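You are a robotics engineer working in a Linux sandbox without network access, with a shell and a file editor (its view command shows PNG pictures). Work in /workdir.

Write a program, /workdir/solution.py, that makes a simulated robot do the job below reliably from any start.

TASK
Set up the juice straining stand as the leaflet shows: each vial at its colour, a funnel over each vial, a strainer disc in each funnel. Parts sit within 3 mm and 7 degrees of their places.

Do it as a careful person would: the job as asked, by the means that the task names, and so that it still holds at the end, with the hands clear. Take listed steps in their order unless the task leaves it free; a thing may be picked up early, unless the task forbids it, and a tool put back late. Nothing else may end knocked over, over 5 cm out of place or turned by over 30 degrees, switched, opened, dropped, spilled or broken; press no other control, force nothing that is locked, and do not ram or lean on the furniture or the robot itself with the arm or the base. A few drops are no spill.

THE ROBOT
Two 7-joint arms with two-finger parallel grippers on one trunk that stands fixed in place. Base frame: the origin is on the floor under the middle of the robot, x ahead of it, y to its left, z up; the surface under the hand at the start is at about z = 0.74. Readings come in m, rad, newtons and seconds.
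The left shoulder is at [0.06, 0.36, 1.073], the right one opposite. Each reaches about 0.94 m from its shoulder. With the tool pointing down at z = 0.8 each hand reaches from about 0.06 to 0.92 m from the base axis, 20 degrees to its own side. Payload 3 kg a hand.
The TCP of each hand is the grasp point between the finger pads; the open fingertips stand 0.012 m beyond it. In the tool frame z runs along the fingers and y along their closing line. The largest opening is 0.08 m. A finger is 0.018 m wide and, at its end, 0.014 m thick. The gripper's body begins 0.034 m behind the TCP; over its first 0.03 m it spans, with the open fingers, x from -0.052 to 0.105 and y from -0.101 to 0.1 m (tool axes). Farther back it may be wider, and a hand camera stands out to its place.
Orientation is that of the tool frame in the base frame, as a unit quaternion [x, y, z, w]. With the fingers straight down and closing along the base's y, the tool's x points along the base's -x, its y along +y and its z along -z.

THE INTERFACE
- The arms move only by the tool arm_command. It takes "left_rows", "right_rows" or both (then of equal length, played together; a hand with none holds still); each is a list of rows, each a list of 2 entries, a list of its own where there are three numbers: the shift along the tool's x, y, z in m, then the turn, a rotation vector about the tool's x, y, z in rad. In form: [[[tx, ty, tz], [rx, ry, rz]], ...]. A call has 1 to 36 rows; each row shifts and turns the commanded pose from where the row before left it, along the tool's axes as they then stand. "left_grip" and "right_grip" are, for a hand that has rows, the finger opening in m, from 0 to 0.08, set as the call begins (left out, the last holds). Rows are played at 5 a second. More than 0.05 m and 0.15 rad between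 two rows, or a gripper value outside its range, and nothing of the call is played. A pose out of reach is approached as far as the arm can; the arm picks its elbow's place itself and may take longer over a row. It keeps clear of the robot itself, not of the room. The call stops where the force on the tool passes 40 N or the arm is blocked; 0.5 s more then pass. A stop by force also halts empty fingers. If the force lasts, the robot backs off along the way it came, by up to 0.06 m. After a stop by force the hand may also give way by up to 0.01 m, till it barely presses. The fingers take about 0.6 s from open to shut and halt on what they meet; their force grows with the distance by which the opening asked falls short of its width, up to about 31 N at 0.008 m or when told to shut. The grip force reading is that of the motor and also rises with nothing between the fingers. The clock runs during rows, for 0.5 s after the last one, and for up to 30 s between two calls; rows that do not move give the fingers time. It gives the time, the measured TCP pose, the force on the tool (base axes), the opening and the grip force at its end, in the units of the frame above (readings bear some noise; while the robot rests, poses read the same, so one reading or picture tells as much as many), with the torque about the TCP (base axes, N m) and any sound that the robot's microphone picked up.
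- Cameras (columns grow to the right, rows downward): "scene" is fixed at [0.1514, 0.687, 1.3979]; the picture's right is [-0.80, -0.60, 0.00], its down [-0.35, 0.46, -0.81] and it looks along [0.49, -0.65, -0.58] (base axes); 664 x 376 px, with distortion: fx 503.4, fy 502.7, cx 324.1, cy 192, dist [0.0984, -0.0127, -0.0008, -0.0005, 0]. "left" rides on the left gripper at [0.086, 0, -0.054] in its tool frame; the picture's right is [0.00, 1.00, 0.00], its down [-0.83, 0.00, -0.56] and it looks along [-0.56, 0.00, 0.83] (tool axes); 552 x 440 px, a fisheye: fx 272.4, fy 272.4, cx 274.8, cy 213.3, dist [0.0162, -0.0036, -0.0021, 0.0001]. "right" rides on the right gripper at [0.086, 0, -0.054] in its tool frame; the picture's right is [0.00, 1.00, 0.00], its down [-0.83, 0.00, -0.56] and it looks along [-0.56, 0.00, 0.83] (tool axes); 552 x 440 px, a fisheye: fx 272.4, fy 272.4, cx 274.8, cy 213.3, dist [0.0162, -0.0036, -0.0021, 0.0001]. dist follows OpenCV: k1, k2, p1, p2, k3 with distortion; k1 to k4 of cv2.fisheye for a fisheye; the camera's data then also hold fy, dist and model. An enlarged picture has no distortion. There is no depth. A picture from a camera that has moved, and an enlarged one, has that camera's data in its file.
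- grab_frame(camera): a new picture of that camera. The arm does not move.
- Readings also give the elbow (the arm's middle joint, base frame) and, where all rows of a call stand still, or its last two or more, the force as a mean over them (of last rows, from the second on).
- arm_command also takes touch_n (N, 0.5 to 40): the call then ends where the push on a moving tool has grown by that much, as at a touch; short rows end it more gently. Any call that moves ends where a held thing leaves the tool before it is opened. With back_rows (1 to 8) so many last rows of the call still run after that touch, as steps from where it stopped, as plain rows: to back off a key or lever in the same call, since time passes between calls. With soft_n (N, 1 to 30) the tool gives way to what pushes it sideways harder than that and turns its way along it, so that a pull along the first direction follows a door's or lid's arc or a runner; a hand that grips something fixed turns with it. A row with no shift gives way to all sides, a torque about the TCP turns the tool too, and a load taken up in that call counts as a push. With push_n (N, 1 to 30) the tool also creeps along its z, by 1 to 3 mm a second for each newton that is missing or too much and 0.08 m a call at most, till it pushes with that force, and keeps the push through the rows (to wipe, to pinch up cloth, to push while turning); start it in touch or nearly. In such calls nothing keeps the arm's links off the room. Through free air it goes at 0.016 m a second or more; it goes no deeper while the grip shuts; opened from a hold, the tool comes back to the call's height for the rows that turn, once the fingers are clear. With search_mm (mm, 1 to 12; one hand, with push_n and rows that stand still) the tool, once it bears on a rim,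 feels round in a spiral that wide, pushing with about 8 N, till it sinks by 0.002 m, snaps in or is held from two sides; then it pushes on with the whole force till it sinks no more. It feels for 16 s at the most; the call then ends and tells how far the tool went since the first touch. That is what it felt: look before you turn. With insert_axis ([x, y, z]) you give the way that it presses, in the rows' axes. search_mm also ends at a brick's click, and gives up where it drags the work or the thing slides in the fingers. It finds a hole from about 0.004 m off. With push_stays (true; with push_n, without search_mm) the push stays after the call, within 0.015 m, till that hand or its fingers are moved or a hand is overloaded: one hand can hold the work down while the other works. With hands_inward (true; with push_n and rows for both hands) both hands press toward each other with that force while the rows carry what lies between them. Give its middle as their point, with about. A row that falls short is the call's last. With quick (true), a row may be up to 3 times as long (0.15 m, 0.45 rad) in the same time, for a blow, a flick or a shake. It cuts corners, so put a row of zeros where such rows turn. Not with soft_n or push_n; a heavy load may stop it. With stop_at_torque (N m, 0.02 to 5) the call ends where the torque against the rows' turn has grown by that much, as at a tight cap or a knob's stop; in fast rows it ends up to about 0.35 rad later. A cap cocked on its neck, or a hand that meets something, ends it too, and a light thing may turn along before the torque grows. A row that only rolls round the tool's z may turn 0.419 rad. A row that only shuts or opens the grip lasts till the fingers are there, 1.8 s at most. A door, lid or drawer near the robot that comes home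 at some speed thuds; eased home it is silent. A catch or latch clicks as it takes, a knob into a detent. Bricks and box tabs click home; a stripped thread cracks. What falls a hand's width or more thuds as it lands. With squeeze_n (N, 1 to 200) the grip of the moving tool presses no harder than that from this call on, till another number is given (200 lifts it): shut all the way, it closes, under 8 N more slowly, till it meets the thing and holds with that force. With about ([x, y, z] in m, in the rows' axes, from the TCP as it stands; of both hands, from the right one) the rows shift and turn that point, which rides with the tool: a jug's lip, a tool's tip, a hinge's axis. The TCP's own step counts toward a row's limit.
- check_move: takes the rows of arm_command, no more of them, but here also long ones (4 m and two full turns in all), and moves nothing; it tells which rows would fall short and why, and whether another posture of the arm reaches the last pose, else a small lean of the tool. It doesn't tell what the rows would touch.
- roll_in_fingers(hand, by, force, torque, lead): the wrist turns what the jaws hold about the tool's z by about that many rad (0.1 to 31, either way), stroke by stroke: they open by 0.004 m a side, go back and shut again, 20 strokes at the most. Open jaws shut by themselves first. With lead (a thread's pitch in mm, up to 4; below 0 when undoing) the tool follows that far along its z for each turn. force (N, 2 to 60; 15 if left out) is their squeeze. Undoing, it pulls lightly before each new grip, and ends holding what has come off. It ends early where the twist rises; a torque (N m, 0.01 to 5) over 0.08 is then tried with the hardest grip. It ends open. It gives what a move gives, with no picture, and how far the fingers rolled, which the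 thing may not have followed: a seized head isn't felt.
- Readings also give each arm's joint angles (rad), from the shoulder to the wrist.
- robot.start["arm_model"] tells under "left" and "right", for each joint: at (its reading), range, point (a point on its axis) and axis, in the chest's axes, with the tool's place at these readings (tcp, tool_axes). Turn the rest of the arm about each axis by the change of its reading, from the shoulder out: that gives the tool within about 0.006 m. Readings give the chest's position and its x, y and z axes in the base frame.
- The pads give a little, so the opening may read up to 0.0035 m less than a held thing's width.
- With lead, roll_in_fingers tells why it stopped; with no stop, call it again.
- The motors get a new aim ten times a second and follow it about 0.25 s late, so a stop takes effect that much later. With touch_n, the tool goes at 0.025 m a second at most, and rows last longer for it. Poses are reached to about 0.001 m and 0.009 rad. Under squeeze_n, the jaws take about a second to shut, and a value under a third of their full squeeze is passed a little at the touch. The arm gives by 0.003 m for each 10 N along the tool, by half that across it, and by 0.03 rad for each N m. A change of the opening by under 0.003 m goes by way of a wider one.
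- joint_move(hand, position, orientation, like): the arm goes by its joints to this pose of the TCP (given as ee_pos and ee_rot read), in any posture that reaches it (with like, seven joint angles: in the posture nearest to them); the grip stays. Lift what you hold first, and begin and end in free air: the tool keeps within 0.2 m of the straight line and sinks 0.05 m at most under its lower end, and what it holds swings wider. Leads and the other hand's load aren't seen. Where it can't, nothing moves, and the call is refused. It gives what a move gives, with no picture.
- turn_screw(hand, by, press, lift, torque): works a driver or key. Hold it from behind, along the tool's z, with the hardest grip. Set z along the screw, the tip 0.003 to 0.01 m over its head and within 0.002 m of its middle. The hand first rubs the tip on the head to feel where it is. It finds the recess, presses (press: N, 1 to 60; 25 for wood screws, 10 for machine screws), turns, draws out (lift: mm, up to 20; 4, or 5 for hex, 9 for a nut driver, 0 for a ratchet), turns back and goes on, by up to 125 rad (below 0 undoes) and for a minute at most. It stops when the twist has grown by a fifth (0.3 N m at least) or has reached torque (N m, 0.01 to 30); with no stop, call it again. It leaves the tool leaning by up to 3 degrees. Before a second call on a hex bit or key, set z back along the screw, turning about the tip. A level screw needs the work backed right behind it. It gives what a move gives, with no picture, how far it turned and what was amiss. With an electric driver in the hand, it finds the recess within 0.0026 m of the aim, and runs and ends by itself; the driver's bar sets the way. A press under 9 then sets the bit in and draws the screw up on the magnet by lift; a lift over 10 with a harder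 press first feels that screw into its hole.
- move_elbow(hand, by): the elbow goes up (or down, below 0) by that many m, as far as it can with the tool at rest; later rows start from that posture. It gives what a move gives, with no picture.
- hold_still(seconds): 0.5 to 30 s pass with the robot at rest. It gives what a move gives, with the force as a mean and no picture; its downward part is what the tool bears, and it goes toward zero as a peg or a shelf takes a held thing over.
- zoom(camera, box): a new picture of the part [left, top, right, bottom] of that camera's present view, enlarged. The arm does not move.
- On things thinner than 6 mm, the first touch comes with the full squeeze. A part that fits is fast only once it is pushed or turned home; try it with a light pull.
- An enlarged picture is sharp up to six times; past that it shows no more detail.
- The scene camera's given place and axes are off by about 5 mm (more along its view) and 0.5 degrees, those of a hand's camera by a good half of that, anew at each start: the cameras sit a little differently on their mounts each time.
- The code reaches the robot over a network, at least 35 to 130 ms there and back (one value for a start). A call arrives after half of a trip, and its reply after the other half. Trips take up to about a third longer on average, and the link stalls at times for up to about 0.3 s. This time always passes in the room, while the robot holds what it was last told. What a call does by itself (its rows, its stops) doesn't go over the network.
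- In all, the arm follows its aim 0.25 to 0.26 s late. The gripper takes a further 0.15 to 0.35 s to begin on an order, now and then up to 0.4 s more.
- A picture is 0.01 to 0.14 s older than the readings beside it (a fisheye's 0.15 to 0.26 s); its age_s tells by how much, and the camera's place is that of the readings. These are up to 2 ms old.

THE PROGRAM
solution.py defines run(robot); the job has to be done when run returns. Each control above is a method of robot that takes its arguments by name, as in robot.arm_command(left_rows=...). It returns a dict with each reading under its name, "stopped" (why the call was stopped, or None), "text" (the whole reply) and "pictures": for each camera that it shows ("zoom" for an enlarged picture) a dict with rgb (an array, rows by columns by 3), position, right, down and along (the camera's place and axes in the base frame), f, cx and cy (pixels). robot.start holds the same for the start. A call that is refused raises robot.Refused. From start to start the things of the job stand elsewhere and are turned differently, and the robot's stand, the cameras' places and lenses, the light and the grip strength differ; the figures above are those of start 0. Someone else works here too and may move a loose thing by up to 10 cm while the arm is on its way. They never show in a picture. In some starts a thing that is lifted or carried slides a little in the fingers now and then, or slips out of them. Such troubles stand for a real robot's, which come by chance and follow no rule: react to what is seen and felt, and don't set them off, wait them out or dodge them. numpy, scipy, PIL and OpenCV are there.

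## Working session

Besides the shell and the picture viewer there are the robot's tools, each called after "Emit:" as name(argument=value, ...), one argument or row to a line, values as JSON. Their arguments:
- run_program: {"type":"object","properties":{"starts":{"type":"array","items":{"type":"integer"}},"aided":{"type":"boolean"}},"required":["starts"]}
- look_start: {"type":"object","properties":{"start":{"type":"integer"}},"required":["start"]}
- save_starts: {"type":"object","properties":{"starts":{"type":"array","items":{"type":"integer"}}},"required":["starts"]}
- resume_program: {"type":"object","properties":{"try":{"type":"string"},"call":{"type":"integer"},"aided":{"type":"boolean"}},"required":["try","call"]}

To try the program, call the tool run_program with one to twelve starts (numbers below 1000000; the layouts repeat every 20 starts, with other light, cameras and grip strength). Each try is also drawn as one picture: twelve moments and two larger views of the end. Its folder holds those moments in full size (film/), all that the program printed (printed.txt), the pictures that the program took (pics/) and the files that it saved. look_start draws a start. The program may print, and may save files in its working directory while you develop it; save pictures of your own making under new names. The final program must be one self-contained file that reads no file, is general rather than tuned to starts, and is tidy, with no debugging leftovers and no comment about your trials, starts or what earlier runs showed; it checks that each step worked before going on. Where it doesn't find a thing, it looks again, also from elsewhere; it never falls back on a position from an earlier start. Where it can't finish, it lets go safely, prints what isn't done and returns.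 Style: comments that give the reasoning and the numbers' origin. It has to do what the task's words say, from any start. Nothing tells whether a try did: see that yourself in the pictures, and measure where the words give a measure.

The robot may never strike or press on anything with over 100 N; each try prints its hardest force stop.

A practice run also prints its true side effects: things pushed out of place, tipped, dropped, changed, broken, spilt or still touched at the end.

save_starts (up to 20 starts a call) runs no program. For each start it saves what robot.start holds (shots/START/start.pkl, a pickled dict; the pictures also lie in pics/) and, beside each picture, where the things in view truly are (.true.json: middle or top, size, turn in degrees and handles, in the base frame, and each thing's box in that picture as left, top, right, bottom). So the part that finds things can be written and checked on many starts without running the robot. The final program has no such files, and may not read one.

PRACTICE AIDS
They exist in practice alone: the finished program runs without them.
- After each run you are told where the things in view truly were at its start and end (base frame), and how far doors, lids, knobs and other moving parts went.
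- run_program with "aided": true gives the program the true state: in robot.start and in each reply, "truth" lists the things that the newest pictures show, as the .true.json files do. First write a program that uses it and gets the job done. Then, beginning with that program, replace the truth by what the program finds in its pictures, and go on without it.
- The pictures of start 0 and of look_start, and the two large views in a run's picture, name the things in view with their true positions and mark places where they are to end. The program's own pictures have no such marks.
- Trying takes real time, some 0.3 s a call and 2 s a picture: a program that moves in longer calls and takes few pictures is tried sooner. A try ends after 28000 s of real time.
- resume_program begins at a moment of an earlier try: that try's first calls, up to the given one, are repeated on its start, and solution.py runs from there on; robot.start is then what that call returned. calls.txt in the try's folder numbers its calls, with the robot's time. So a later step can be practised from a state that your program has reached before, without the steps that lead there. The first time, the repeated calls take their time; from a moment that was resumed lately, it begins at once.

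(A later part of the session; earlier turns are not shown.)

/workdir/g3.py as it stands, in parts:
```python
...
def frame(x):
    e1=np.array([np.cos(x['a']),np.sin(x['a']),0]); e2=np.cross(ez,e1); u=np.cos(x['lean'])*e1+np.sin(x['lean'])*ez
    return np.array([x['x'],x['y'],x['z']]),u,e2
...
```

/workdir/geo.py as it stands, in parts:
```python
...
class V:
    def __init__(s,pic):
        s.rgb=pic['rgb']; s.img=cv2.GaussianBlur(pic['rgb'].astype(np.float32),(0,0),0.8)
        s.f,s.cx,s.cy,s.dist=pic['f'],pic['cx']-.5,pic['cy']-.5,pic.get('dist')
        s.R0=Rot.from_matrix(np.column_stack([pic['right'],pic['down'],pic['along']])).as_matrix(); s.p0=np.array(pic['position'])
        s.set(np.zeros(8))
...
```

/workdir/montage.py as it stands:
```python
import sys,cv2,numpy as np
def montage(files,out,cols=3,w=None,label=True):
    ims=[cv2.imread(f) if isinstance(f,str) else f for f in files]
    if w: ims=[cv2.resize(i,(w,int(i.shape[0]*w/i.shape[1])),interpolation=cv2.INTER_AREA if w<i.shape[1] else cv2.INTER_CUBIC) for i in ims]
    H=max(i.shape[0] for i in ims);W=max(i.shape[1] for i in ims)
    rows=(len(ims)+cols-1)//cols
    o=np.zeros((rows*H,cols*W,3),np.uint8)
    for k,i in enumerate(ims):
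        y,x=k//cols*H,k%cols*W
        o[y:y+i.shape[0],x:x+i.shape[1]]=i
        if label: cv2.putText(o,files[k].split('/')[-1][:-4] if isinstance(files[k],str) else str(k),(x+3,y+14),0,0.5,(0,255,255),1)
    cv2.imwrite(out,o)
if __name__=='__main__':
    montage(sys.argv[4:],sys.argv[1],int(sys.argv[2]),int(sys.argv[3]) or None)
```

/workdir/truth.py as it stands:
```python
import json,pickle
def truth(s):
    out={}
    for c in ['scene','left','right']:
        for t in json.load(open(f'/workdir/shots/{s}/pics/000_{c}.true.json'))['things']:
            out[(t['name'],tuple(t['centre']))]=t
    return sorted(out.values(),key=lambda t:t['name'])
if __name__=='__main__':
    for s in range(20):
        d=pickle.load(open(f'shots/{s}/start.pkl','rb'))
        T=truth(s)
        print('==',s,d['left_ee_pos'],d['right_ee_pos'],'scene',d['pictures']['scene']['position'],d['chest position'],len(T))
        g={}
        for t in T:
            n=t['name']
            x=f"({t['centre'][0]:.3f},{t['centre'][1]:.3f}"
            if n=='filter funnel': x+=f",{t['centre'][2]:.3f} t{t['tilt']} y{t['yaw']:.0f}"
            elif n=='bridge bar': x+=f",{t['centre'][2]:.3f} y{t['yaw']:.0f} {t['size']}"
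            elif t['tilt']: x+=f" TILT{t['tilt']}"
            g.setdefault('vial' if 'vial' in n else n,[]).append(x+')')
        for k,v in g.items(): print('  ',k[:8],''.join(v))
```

View /workdir/view/m.png

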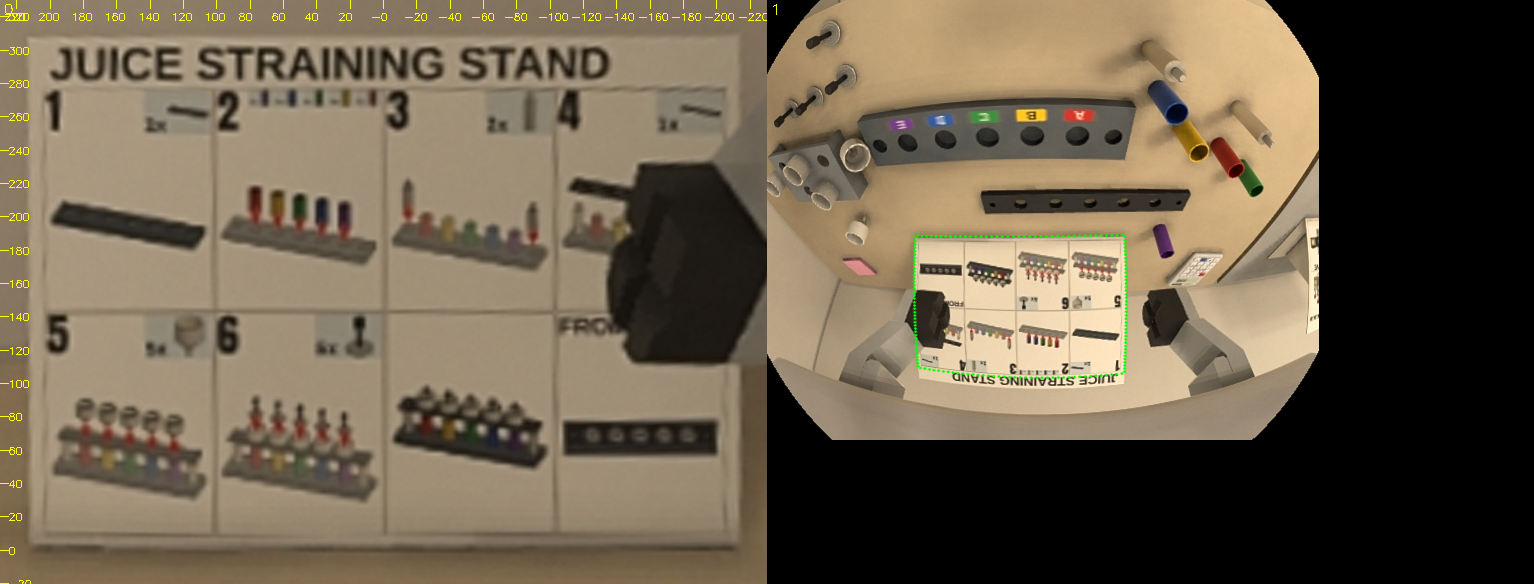

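```bash
cd /workdir
cat > src/a_shapes.py <<'E'
"""Sets up the juice straining stand in the leaflet's order: vials, pillars, bar, funnels, discs.

The hand cameras find every thing by fitting its known outline to the edges in their pictures.
Each part is then looked at from close by, picked up, measured again in the fingers, lowered
into its seat by touch and checked there. Lengths are in m, angles in rad unless said otherwise.
"""
import cv2
import numpy as np
from scipy.optimize import linear_sum_assignment
from scipy.spatial.transform import Rotation

UP = np.array([0.0, 0.0, 1.0])
DOWNWARD = np.diag([-1.0, 1.0, -1.0])  # the tool with its fingers straight down
TABLE = 0.74


def turn(vector):
    return Rotation.from_rotvec(vector).as_matrix()


def turn_between(a, b):
    """The rotation vector of the shortest turn that takes direction a to direction b."""
    cross = np.cross(a, b)
    sine = np.linalg.norm(cross)
    if sine < 1e-9:
        return np.zeros(3) if a @ b > 0 else np.pi * unit(np.cross(a, [0.6, 0.8, 0.0]))
    return cross / sine * np.arctan2(sine, a @ b)


def unit(v):
    return v / np.maximum(np.linalg.norm(v, axis=-1, keepdims=True), 1e-12)


def pose(rotation=np.eye(3), position=(0, 0, 0)):
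    matrix = np.eye(4)
    matrix[:3, :3], matrix[:3, 3] = rotation, position
    return matrix


def shifted(matrix, offset):
    return pose(matrix[:3, :3], matrix[:3, 3] + offset)


def apply(matrix, points):
    return points @ matrix[:3, :3].T + matrix[:3, 3]


def into(matrix, points):
    return (points - matrix[:3, 3]) @ matrix[:3, :3]


def pose_gap(a, b):
    """Distance and angle between two poses."""
    angle = Rotation.from_matrix(a[:3, :3].T @ b[:3, :3]).magnitude()
    return np.linalg.norm(a[:3, 3] - b[:3, 3]), angle


def tool_turn(yaw, tilt):
    """Tool orientation, from degrees. A positive tilt lifts the camera's side of the hand."""
    return turn(np.radians(yaw) * UP) @ DOWNWARD @ turn([0, np.radians(tilt), 0])


# ---------------------------------------------------------------------------------------------
# Shapes. An outline is an array of rows [point, tangent].

def circle(centre, radius, step):
    count = max(8, round(2 * np.pi * radius / step))
    angle = (np.arange(count) + 0.5) * 2 * np.pi / count
    cos, sin, zero = np.cos(angle), np.sin(angle), np.zeros(count)
    return np.hstack([np.c_[cos, sin, zero] * radius + centre, np.c_[-sin, cos, zero]])


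def line(a, b, step):
    a, b = np.array(a, float), np.array(b, float)
    count = max(1, round(np.linalg.norm(b - a) / step))
    share = (np.arange(count)[:, None] + 0.5) / count
    return np.hstack([a + share * (b - a), np.tile(unit(b - a), (count, 1))])


def rectangle(low, high, z, step):
    corners = [(low[0], low[1], z), (high[0], low[1], z), (high[0], high[1], z),
               (low[0], high[1], z)]
    return np.vstack([line(corners[i - 1], corners[i], step) for i in range(4)])


class Solid:
    """A union of boxes (low corner, high corner) and of cylinders (radius, from, to) about z."""

    def __init__(self, boxes=(), cylinders=()):
        self.boxes = [(np.array(low, float), np.array(high, float)) for low, high in boxes]
        self.cylinders = list(cylinders)

    def distance(self, points):
        """Signed distance of points in the solid's own frame."""
        best = np.full(points.shape[:-1], np.inf)
        x, y, z = points[..., 0], points[..., 1], points[..., 2]
        gaps = [[np.maximum(low[i] - v, v - high[i]) for i, v in enumerate((x, y, z))]
                for low, high in self.boxes]
        gaps += [[np.hypot(x, y) - radius, np.maximum(bottom - z, z - top)]
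                 for radius, bottom, top in self.cylinders]
        for gap in gaps:
            outside = np.sqrt(sum(np.maximum(g, 0) ** 2 for g in gap))
            best = np.minimum(best, outside + np.minimum(np.maximum.reduce(gap), 0))
        return best

    def hides(self, points, eye, grow):
        """Which points the solid, grown by so much, hides from the eye (all in its own frame)."""
        ray = eye - points
        ray = np.where(np.abs(ray) < 1e-9, 1e-9, ray)
        hidden = np.zeros(len(points), bool)
        for low, high in self.boxes:
            a, b = (low - grow - points) / ray, (high + grow - points) / ray
            enter, leave = np.minimum(a, b).max(1), np.maximum(a, b).min(1)
            hidden |= np.maximum(enter, 0) < np.minimum(leave, 1)
        if self.cylinders:
            square = (ray[:, :2] ** 2).sum(1)
            nearest = -(points[:, :2] * ray[:, :2]).sum(1) / square
            miss = ((points[:, :2] + nearest[:, None] * ray[:, :2]) ** 2).sum(1)
        for radius, bottom, top in self.cylinders:
            half = np.sqrt(np.maximum((radius + grow) ** 2 - miss, 0) / square)
            a = (bottom - grow - points[:, 2]) / ray[:, 2]
            b = (top + grow - points[:, 2]) / ray[:, 2]
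            enter = np.maximum(np.minimum(a, b), nearest - half)
            leave = np.minimum(np.maximum(a, b), nearest + half)
            hidden |= np.maximum(enter, 0) < np.minimum(leave, 1)
        return hidden

    def surface(self, step):
        """Points all over the surface, no further apart than step."""
        def span(a, b):
            return np.linspace(a, b, int(np.ceil((b - a) / step)) + 1)

        points = []
        for low, high in self.boxes:
            grid = np.stack(np.meshgrid(*map(span, low, high)), -1).reshape(-1, 3)
            points.append(grid[(np.isclose(grid, low) | np.isclose(grid, high)).any(1)])
        for radius, bottom, top in self.cylinders:
            points += [circle(z * UP, radius, step)[:, :3] for z in span(bottom, top)]
        return np.vstack(points)


class Round(Solid):
    """A turned part. Its frame stands at its foot, with z along its axis.

    bore: inner radius of an open top. width: where the pads hold it. grips: heights for the
    middle of the pads, best first. leans: degrees from upright in which it may be found lying.
    """

    def __init__(self, name, cylinders, width, grips, leans, bore=0.0):
        super().__init__(cylinders=cylinders)
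        self.name, self.width, self.grips, self.leans, self.bore = name, width, grips, leans, bore
        self.height = cylinders[-1][2]
        self.middle = self.height / 2 * UP
        self.cloud = self.surface(0.005)
        self.rings = [circle(z * UP, r, 0.0025) for r, low, high in cylinders for z in (low, high)]
        if bore:
            self.rings.append(circle(self.height * UP, bore, 0.004))

    def outline(self, eye):
        rows = list(self.rings)
        reach, bearing = np.hypot(eye[0], eye[1]), np.arctan2(eye[1], eye[0])
        for radius, bottom, top in self.cylinders:
            if reach > 1.5 * radius:  # the flanks are where the lines of sight graze
                for side in (-1, 1):
                    angle = bearing + side * np.arccos(radius / reach)
                    x, y = radius * np.cos(angle), radius * np.sin(angle)
                    rows.append(line((x, y, bottom), (x, y, top), 0.0025))
        rows = np.vstack(rows)
        return rows[~self.hides(rows[:, :3], eye, -0.0003)]


class Plate(Solid):
    """A flat thing. Its frame lies in its top face, with y along its length."""

    def __init__(self, name, low, high, thickness, marks, depth=None):
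        super().__init__(boxes=[((*low, -(depth or thickness)), (*high, 0))])
        self.name, self.thickness, self.width = name, thickness, high[0] - low[0]
        self.middle = np.zeros(3)
        self.cloud = self.surface(0.008)
        self.face = np.vstack([rectangle(low, high, 0, 0.008)] + marks)
        self.rows = np.vstack([self.face, rectangle(low, high, -thickness, 0.016)])

    def outline(self, eye):
        return self.rows[~self.hides(self.rows[:, :3], eye, -0.0003)]


# All sizes were measured in enlarged pictures of the things, to about 0.2 mm.
VIAL = Round('vial', [(0.014, 0, 0.062)], 0.028, (0.050, 0.056, 0.060), (90,), bore=0.012)
PILLAR = Round('pillar', [(0.011, 0, 0.076), (0.0044, 0.076, 0.092)], 0.022, (0.065,), (90,))
FUNNEL = Round('funnel', [(0.0038, 0, 0.012), (0.0098, 0.0173, 0.028), (0.021, 0.028, 0.056)],
               0.042, (0.045, 0.050), (30, 45, 58, 74, 90, 180), bore=0.0185)
DISC = Round('disc', [(0.017, 0, 0.003), (0.0034, 0.003, 0.029), (0.0064, 0.031, 0.045)],
             0.013, (0.038,), (104,))

VIAL_HOLES = 0.056 * np.arange(2, -3, -1)  # along the base and the bar, from the robot's left
PILLAR_HOLES = (0.158, -0.158)
HOLE_DEPTH = 0.013  # of all holes in the base
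SHOULDER = 0.076  # the height on a pillar at which the bar rests
CUP = 0.028  # the height on a funnel at which it rests on the bar
CUP_FLOOR = 0.0315  # the height in a funnel at which a disc rests
LABEL_X = -0.0305  # the coloured labels are 17 x 36 mm and lie in front of their holes

BASE = Plate('base', (-0.044, -0.18), (0.036, 0.18), 0.021,
             [circle((0, y, 0), 0.0146, 0.004) for y in VIAL_HOLES]
             + [circle((0, y, 0), 0.0114, 0.004) for y in PILLAR_HOLES]
             + [rectangle((LABEL_X - 0.0085, y - 0.018), (LABEL_X + 0.0085, y + 0.018), 0, 0.008)
                for y in VIAL_HOLES])
BAR = Plate('bar', (-0.022, -0.174), (0.022, 0.174), 0.012,
            [circle((0, y, 0), 0.0107, 0.003) for y in VIAL_HOLES]
            + [circle((0, y, 0), 0.0048, 0.003) for y in PILLAR_HOLES])
RACK_HOLES = [(0, -0.056, 0), (0, 0, 0), (0, 0.056, 0), (0.06, -0.028, 0), (0.06, 0.028, 0)]
RACK_TOP = 0.038
RACK = Plate('rack', (-0.029, -0.086), (0.089, 0.086), 0.008,
             [circle(hole, 0.0115, 0.005) for hole in RACK_HOLES], depth=RACK_TOP)
# The leaflet is an A3 board with a printed grid. Its x runs up the board from the lower edge.
LEAFLET = Plate('leaflet', (0, -0.213), (0.305, 0.213), 0.004,
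                [line((0.01, y, 0), (0.276, y, 0), 0.016) for y in (-0.102, 0, 0.102)]
                + [line((0.143, -0.2, 0), (0.143, 0.2, 0), 0.016)])
LEAFLET_LEAN = turn([0, -np.radians(60), 0])


def hand_solid(opening):
    """The gripper in the tool frame: the data sheet's extents, filled in from side views."""
    boxes = [((-0.025, -0.102, -0.100), (0.025, 0.102, -0.034)),  # body
             ((-0.054, -0.018, -0.080), (-0.025, 0.018, -0.038)),  # box on the body
             ((0.070, -0.020, -0.083), (0.108, 0.020, -0.038)),  # camera
             ((0.025, -0.009, -0.098), (0.075, 0.009, -0.060)),  # camera stalk
             ((-0.060, -0.110, -0.160), (0.060, 0.110, -0.100))]  # flange, handle and cable
    for inner, outer, top, tip, half in ((0, 0.0145, -0.0065, 0.012, 0.009),  # pad
                                         (0.009, 0.021, -0.015, -0.0065, 0.010),
                                         (0.012, 0.027, -0.034, -0.015, 0.0105)):
        near, far = opening / 2 + inner, opening / 2 + outer
        boxes += [((-half, near, top), (half, far, tip)), ((-half, -far, top), (half, -near, tip))]
    return Solid(boxes)


PAD_MIDDLE = 0.003  # beyond the TCP


class Thing:
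    """A shape at a pose. A vial also has the number of its hole; a part in its seat is placed."""

    def __init__(self, shape, at):
        self.shape, self.at = shape, at
        self.hole = None
        self.placed = False

    @property
    def axis(self):
        return self.at[:3, 2]

    @property
    def middle(self):
        return apply(self.at, self.shape.middle)

    @property
    def cloud(self):
        return apply(self.at, self.shape.cloud)

    @property
    def lean(self):
        return np.arccos(np.clip(self.axis[2], -1, 1))

    def distance(self, points):
        return self.shape.distance(into(self.at, points))

    def hides(self, points, eye, grow):
        return self.shape.hides(into(self.at, points), into(self.at, eye), grow)

    def outline(self, eye):
        rows = self.shape.outline(into(self.at, eye))
        return apply(self.at, rows[:, :3]), rows[:, 3:] @ self.at[:3, :3].T
E
cat > src/b_vision.py <<'E'


# ---------------------------------------------------------------------------------------------
# Pictures

# The hand camera's nominal pose in the tool frame, from the robot's description.
CAMERA = pose(turn([0, -0.5974, 0]) @ turn(np.pi / 2 * UP), (0.0862, 0, -0.0545))


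class Mount:
    """How a hand camera truly sits, as a small shift and turn of the pose that is reported."""

    def __init__(self):
        self.error = np.eye(4)
        self.known = False


class View:
    """One fisheye picture from a hand camera."""

    def __init__(self, picture, mount, opening):
        self.mount, self.rgb = mount, picture['rgb'].astype(np.float32)
        self.focus, self.bend = picture['f'], picture['dist']
        self.centre = np.array([picture['cx'], picture['cy']]) - 0.5  # given from a pixel's corner
        axes = np.column_stack([picture[name] for name in ('right', 'down', 'along')])
        self.reported = pose(Rotation.from_matrix(axes).as_matrix(), picture['position'])
        self.tool = self.reported @ np.linalg.inv(CAMERA)
        self.hand = Thing(hand_solid(opening), self.tool)
        self.smooth = cv2.GaussianBlur(self.rgb, (0, 0), 0.8)
        # Outside the lens's circle the picture is black; its border is no edge of a thing.
        black = cv2.morphologyEx((self.rgb.max(2) < 4).astype(np.uint8), cv2.MORPH_OPEN,
                                 np.ones((7, 7)))
        self.usable = cv2.erode(1 - black, np.ones((11, 11)), borderValue=0) > 0
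        self.fine, self.coarse = self.edge_field(1.0), self.edge_field(2.0)

    @property
    def camera(self):
        return self.reported @ self.mount.error

    @property
    def eye(self):
        return self.camera[:3, 3]

    def edge_field(self, blur):
        """Per pixel a complex number: size = edge strength (0 to 1), angle = twice its normal's.

        Logarithms make it independent of the light. The strength is taken against the
        picture's median, which is its grain, or against 1 % contrast a pixel if that is more.
        """
        image = cv2.GaussianBlur(np.log(self.rgb + 12), (0, 0), blur)
        dy, dx = np.gradient(image, axis=(0, 1))
        field = ((dx + 1j * dy) ** 2).sum(2)
        size = np.abs(field)
        floor = max(9 * np.median(size[self.usable]), 3 * 0.01 ** 2)
        return (field / (size + floor)).astype(np.complex64)

    def project(self, points):
        local = into(self.camera, points)
        off_axis = np.hypot(local[..., 0], local[..., 1]) + 1e-12
        angle = np.arctan2(off_axis, local[..., 2])
        square, (k1, k2, k3, k4) = np.minimum(angle ** 2, 2), self.bend
        radius = angle * (1 + square * (k1 + square * (k2 + square * (k3 + square * k4))))
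        return self.centre + local[..., :2] * (self.focus * radius / off_axis)[..., None]

    def trace(self, points, tangents):
        """Pixels of outline points, and the outline's unit normals there as complex numbers."""
        pixels = self.project(points)
        along = unit(self.project(points + 1e-4 * tangents) - pixels)
        return pixels, 1j * (along[..., 0] + 1j * along[..., 1])

    def at(self, image, pixels):
        """The image's values at the nearest pixels; those outside get the border's."""
        index = np.rint(pixels).astype(int)
        return image[np.clip(index[..., 1], 0, image.shape[0] - 1),
                     np.clip(index[..., 0], 0, image.shape[1] - 1)]

    def sees(self, points, others=(), grow=0.001):
        seen = self.at(self.usable, self.project(points))
        for other in [self.hand, *others]:
            seen &= ~other.hides(points, self.eye, grow)
        return seen

    def free_mask(self, things):
        """The pixels that show neither the hand nor one of these things (every 4th is tested)."""
        rows, columns = self.usable.shape
        offset = (np.mgrid[2:rows:4, 2:columns:4][::-1].T - self.centre) / self.focus
        radius = np.linalg.norm(offset, axis=-1, keepdims=True)
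        angle = radius / (1 + self.bend[0] * radius ** 2)
        rays = np.concatenate([np.sin(angle) * unit(offset), np.cos(angle)], -1)
        far = apply(self.camera, 1.5 * rays.reshape(-1, 3))
        free = self.sees(far, things, 0.002).reshape(rays.shape[:2]).T.astype(np.uint8)
        return cv2.resize(free, (columns, rows), interpolation=cv2.INTER_NEAREST) > 0

    def edges(self, pixels, normals, reach):
        """Signed distance from each pixel to the best edge along its normal, and its quality."""
        steps = np.arange(-reach - 1, reach + 1.1, 0.5)
        spots = (pixels[:, 0] + 1j * pixels[:, 1])[:, None] + steps * normals[:, None]
        profile = sum(cv2.remap(self.smooth, (spots + side).real.astype(np.float32),
                                (spots + side).imag.astype(np.float32), cv2.INTER_CUBIC)
                      for side in (-1j * normals[:, None], 0, 1j * normals[:, None]))
        slope = np.linalg.norm(profile[:, 2:] - profile[:, :-2], axis=2)
        before, here, after = slope[:, :-2], slope[:, 1:-1], slope[:, 2:]
        steps, spots = steps[2:-2], spots[:, 2:-2]
        field = self.at(self.fine, np.stack([spots.real, spots.imag], -1))
        quality = np.maximum((field * np.conj(normals[:, None]) ** 2).real, 0)
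        quality *= (here >= before) & (here > after)
        best = (quality * np.exp(-(steps / reach) ** 2)).argmax(1)
        pick = np.arange(len(pixels)), best
        a, b, c = before[pick], here[pick], after[pick]
        between = 0.25 * (a - c) / np.minimum(a - 2 * b + c, -1e-6)  # the parabola's vertex
        return steps[best] + np.clip(between, -0.25, 0.25), quality[pick]

    def visible_outline(self, thing, others):
        points, tangents = thing.outline(self.eye)
        seen = self.sees(points, [other for other in others if other is not thing], 0.0)
        return points[seen], tangents[seen], seen.mean()


# ---------------------------------------------------------------------------------------------
# Fitting outlines to edges

def freedom(shift, angle, axes=np.eye(3)):
    """How far a thing may plausibly be from its guess, along and about axes (as information)."""
    both = np.kron(np.eye(2), axes)
    return both @ np.diag(1 / np.r_[shift, angle] ** 2) @ both.T


STANDING = freedom((0.02, 0.02, 2e-5), (1e-4, 1e-4, 0.2))  # upright on a known level
LOOSE = freedom((0.02, 0.02, 0.004), (0.3, 0.3, 0.3))
MOUNT_PLAY = freedom((0.002,) * 3, (0.005,) * 3)  # as the robot's description gives it


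def fit(things, freedoms, views, others=(), reaches=(4, 3, 2, 2), mount=None):
    """Moves the things, and the camera on its mount if one is given, till outlines meet edges.

    Gauss-Newton on the distances in pixels, once for each reach of the search for edges.
    """
    size = 6 * len(things) + 6
    prior = np.zeros((size, size))
    for i, block in enumerate([*freedoms, MOUNT_PLAY]):
        prior[6 * i:6 * i + 6, 6 * i:6 * i + 6] = block
    moved = np.zeros(size)
    for reach in reaches:
        slopes, misses, weights = [np.zeros((0, size))], [np.zeros(0)], [np.zeros(0)]
        for view in views:
            for i, thing in enumerate(things):
                points, tangents, _ = view.visible_outline(thing, others)
                if len(points) < 4:
                    continue
                pixels, normals = view.trace(points, tangents)
                miss, quality = view.edges(pixels, normals, reach)
                moves = (view.project(points[:, None] + 1e-5 * np.eye(3)) - pixels[:, None]) / 1e-5
                gain = moves[..., 0] * normals.real[:, None] + moves[..., 1] * normals.imag[:, None]
                slope = np.zeros((len(points), size))
                slope[:, 6 * i:6 * i + 6] = np.c_[gain, np.cross(points - thing.middle, gain)]
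                if view.mount is mount:
                    axes = view.camera[:3, :3]
                    slope[:, -6:] = -np.c_[gain @ axes, np.cross(points - view.eye, gain) @ axes]
                slopes.append(slope)
                misses.append(miss)
                weights.append(quality ** 2)
        slope, miss, weight = np.vstack(slopes), np.concatenate(misses), np.concatenate(weights)
        step = np.zeros(size)
        for spread in (reach / 2, reach / 3, reach / 4, reach / 4):  # wrong edges fade out
            weighted = slope.T * (weight / (1 + ((miss - slope @ step) / spread) ** 2))
            step = np.linalg.solve(weighted @ slope + prior, weighted @ miss - prior @ moved)
        moved += step
        for thing, change in zip(things, step.reshape(-1, 6)):
            rotation = turn(change[3:]) @ thing.at[:3, :3]
            thing.at = pose(rotation, thing.middle + change[:3] - rotation @ thing.shape.middle)
        if mount:
            mount.error = mount.error @ pose(turn(step[-3:]), step[-6:-3])


def match(thing, views, others=()):
    """How well the outline lies on edges (0 to 1), and the largest share of it that one view sees."""
    total, count, share = 0.0, 1e-9, 0.0
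    for view in views:
        points, tangents, seen = view.visible_outline(thing, others)
        if len(points) < 4:
            continue
        miss, quality = view.edges(*view.trace(points, tangents), 2)
        weight = min(1, 0.3 / np.linalg.norm(thing.middle - view.eye)) ** 2  # small is vague
        total += weight * (quality * np.exp(-(miss / 1.3) ** 4)).sum()
        count += weight * len(points)
        share = max(share, seen)
    return total / count, share


# ---------------------------------------------------------------------------------------------
# Searching

def plane_grid(low, high, z, step):
    x, y = np.meshgrid(np.arange(low[0], high[0], step), np.arange(low[1], high[1], step),
                       indexing='ij')
    return np.stack([x, y, np.full_like(x, z)], -1)


def find_plate(shape, z, views, low, high, yaws, known):
    """The level plate at height z that fits best within the box, by correlating edge fields."""
    step, half = 0.0025, 76  # the template spans +-0.19 m, the base's half diagonal
    grid = plane_grid(np.array(low) - half * step, np.array(high) + half * step, z, step)
    field, cover = 0, 0.3  # starting above 0 plays down what is seen only from far off
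    for view in views:
        pixels = view.project(grid)
        seen = view.at(view.free_mask(known), pixels)
        weight = seen * np.minimum(1, 0.35 / np.linalg.norm(grid - view.eye, axis=-1)) ** 2
        edge = view.at(view.coarse, pixels)
        normal = np.sqrt(edge)
        # A gradient in the picture becomes one in the plane by the chain rule.
        along_x, along_y = (slope[..., 0] * normal.real + slope[..., 1] * normal.imag
                            for slope in np.gradient(pixels, axis=(0, 1)))
        field = field + weight * np.abs(edge) * np.exp(2j * np.arctan2(along_y, along_x))
        cover = cover + weight
    field = cv2.GaussianBlur(np.dstack([field.real / cover, field.imag / cover])
                             .astype(np.float32), (0, 0), 0.8)
    peaks = []
    for yaw in np.radians(yaws):
        rotation = turn(yaw * UP)
        cells = np.rint(shape.face[:, :3] @ rotation.T / step).astype(int) + half
        angle = 2 * (np.arctan2(shape.face[:, 4], shape.face[:, 3]) + yaw + np.pi / 2)
        template = np.zeros((2 * half + 1, 2 * half + 1, 2), np.float32)
        template[cells[:, 0], cells[:, 1]] = np.c_[np.cos(angle), np.sin(angle)]
        _, score, _, (j, i) = cv2.minMaxLoc(cv2.matchTemplate(field, template, cv2.TM_CCORR))
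        peaks.append((score, pose(rotation, grid[i + half, j + half])))
    peaks.sort(key=lambda peak: -peak[0])
    return best_fitted([Thing(shape, at) for _, at in peaks[:4]], STANDING, views, known)


def find_leaflet(views, low, high, known):
    """Tries the leaflet's outline all over the box, turned by up to 24 degrees from the robot."""
    places = plane_grid(low, high, TABLE + 0.003, 0.008).reshape(-1, 3)
    masks = [view.free_mask(known) for view in views]
    rows, peaks = LEAFLET.face[::3], []
    for yaw in np.radians(np.arange(-24, 25, 3)):
        rotation = turn(yaw * UP) @ LEAFLET_LEAN
        points, score = places[:, None] + rows[:, :3] @ rotation.T, 0
        for view, mask in zip(views, masks):
            pixels, normals = view.trace(points, rows[:, 3:] @ rotation.T)
            score = score + (view.at(view.coarse * mask, pixels) * np.conj(normals) ** 2).real.sum(1)
        peaks += [(score[i], pose(rotation, places[i])) for i in np.argsort(-score)[:3]]
    peaks.sort(key=lambda peak: -peak[0])
    return best_fitted([Thing(LEAFLET, at) for _, at in peaks[:6]], STANDING, views, known)


def best_fitted(guesses, play, views, known):
    """Refines each guess and returns the best one with its match."""
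    for guess in guesses:
        fit([guess], [play], views, known, (6, 4, 3, 2))
    scores = [match(guess, views, known)[0] for guess in guesses]
    return guesses[int(np.argmax(scores))], max(scores)


def resting_poses(shape, leans, level):
    """Poses above the origin in which the part touches the level, every 15 degrees of heading."""
    poses = []
    for lean in np.radians(leans):
        for heading in np.radians(np.arange(0, 360, 15) if 0 < lean < np.pi else [0]):
            rotation = turn(heading * UP) @ turn([0, lean, 0])
            lowest = ((shape.cloud - shape.middle) @ rotation.T)[:, 2].min()
            poses.append(pose(rotation, (level - lowest) * UP - rotation @ shape.middle))
    return poses


class Search:
    """Looks for round parts in a box of the table, wherever the views show unexplained edges."""

    TILE = 0.03  # within a tile an outline looks the same, so it is only shifted in the picture

    def __init__(self, views, low, high, known):
        self.views = views
        self.masks = [view.free_mask(known) for view in views]
        self.fields = [view.coarse * mask for view, mask in zip(views, self.masks)]
        tiles = plane_grid(low, high, TABLE + 0.015, self.TILE).reshape(-1, 3)
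        self.cells = plane_grid([-self.TILE / 2] * 2, [self.TILE / 2] * 2, 0, 0.0025).reshape(-1, 3)
        self.tiles = []
        for tile in tiles:
            spots = tile + 1.5 * self.cells
            pixels = [view.project(spots) for view in views]
            seen = np.array([v.at(m, p).mean() for v, m, p in zip(views, self.masks, pixels)])
            busy = np.array([np.abs(v.at(f, p)).mean()
                             for v, f, p in zip(views, self.fields, pixels)])
            weight = np.array([min(1, 0.3 / np.linalg.norm(tile - v.eye)) ** 2 for v in views])
            best = [i for i in np.argsort(-weight * seen)[:4] if seen[i] > 0.2]
            if best and busy[best].sum() > 0.2 * seen[best].sum():  # bare table stays under 0.2
                self.tiles.append((tile * [1, 1, 0], [(i, weight[i]) for i in best]))

    def guesses(self, shape, rests, count):
        """The best-scoring poses of the shape, at most two for a tile."""
        peaks = []
        for tile, chosen in self.tiles:
            local = []
            for rest in rests:
                thing = Thing(shape, shifted(rest, tile))
                total, cover = 0, 30.0  # so that a few outline points cannot score well alone
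                for i, weight in chosen:
                    view = self.views[i]
                    points, tangents = thing.outline(view.eye)
                    pixels, normals = view.trace(points[::2], tangents[::2])
                    shifts = view.project(thing.middle + self.cells) - view.project(thing.middle)
                    spots = pixels + shifts[:, None]
                    total += weight * (view.at(self.fields[i], spots) @ np.conj(normals) ** 2).real
                    cover += weight * view.at(self.masks[i], spots).sum(1)
                score = total / cover
                local.append((score.max(), shifted(thing.at, self.cells[score.argmax()])))
            peaks += sorted(local, key=lambda peak: -peak[0])[:2]
        peaks.sort(key=lambda peak: -peak[0])
        return [Thing(shape, at) for score, at in peaks[:count] if score > 0.15]
E
cat > build.sh <<'E'
#!/bin/bash
cd /workdir; cat src/[a-e]_*.py "$@" > solution.py
E
chmod +x build.sh; ./build.sh; cat > t1.py <<'E'
from solution import *
import pickle,time
from truth import truth
np.set_printoptions(precision=3,suppress=True)
print(CAMERA)
for s in range(20):
    d=pickle.load(open(f'shots/{s}/start.pkl','rb')); t=time.time()
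    vs=[View(d['pictures'][h],Mount(),0.08) for h in('left','right')]
    b,sc=find_plate(BASE,.761,vs,(.3,-.3),(.9,.4),np.arange(-40,41,2),[])
    print(s,b.at[:3,3],round(b.at[1,0],3),round(sc,2),[round(match(b,[v])[0],2) for v in vs],round(time.time()-t,1))
E
python3 t1.py
```

```text
[[ 0.    -0.827 -0.562  0.086]
 [ 1.     0.     0.     0.   ]
 [ 0.    -0.562  0.827 -0.054]
 [ 0.     0.     0.     1.   ]]
0 [ 0.3   -0.3    0.761] -0.643 0.0 [0.0, 0.0] 1.3
1 [ 0.3   -0.3    0.761] -0.643 0.0 [0.0, 0.0] 1.2
2 [ 0.3   -0.3    0.761] -0.643 0.0 [0.0, 0.0] 1.2
3 [ 0.3   -0.3    0.761] -0.643 0.0 [0.0, 0.0] 1.2
4 [ 0.3   -0.3    0.761] -0.643 0.0 [0.0, 0.0] 1.2
5 [ 0.3   -0.3    0.761] -0.643 0.0 [0.0, 0.0] 1.2
6 [ 0.3   -0.3    0.761] -0.643 0.0 [0.0, 0.0] 1.2
7 [ 0.3   -0.3    0.761] -0.643 0.0 [0.0, 0.0] 1.2
8 [ 0.3   -0.3    0.761] -0.643 0.0 [0.0, 0.0] 1.2
9 [ 0.3   -0.3    0.761] -0.643 0.0 [0.0, 0.0] 1.2
10 [ 0.3   -0.3    0.761] -0.643 0.0 [0.0, 0.0] 1.2
11 [ 0.3   -0.3    0.761] -0.643 0.0 [0.0, 0.0] 1.2
12 [ 0.3   -0.3    0.761] -0.643 0.0 [0.0, 0.0] 1.2
13 [ 0.3   -0.3    0.761] -0.643 0.0 [0.0, 0.0] 1.2
14 [ 0.3   -0.3    0.761] -0.643 0.0 [0.0, 0.0] 1.2
15 [ 0.3   -0.3    0.761] -0.643 0.0 [0.0, 0.0] 1.2
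16 [ 0.3   -0.3    0.761] -0.643 0.0 [0.0, 0.0] 1.2
17 [ 0.3   -0.3    0.761] -0.643 0.0 [0.0, 0.0] 1.2
18 [ 0.3   -0.3    0.761] -0.643 0.0 [0.0, 0.0] 1.2
19 [ 0.3   -0.3    0.761] -0.643 0.0 [0.0, 0.0] 1.2
```

```bash
cd /workdir; ls; cat build.sh; wc -l src/*
```

```text
build.sh
g1.py
g2.py
g3.py
geo.py
montage.py
pics
runs
shots
solution.py
src
start0
t1.py
truth.py
view
x5.pkl
#!/bin/bash
cd /workdir; cat src/[a-e]_*.py "$@" > solution.py
  272 src/a_shapes.py
  308 src/b_vision.py
   54 src/explib.py
  634 total
```

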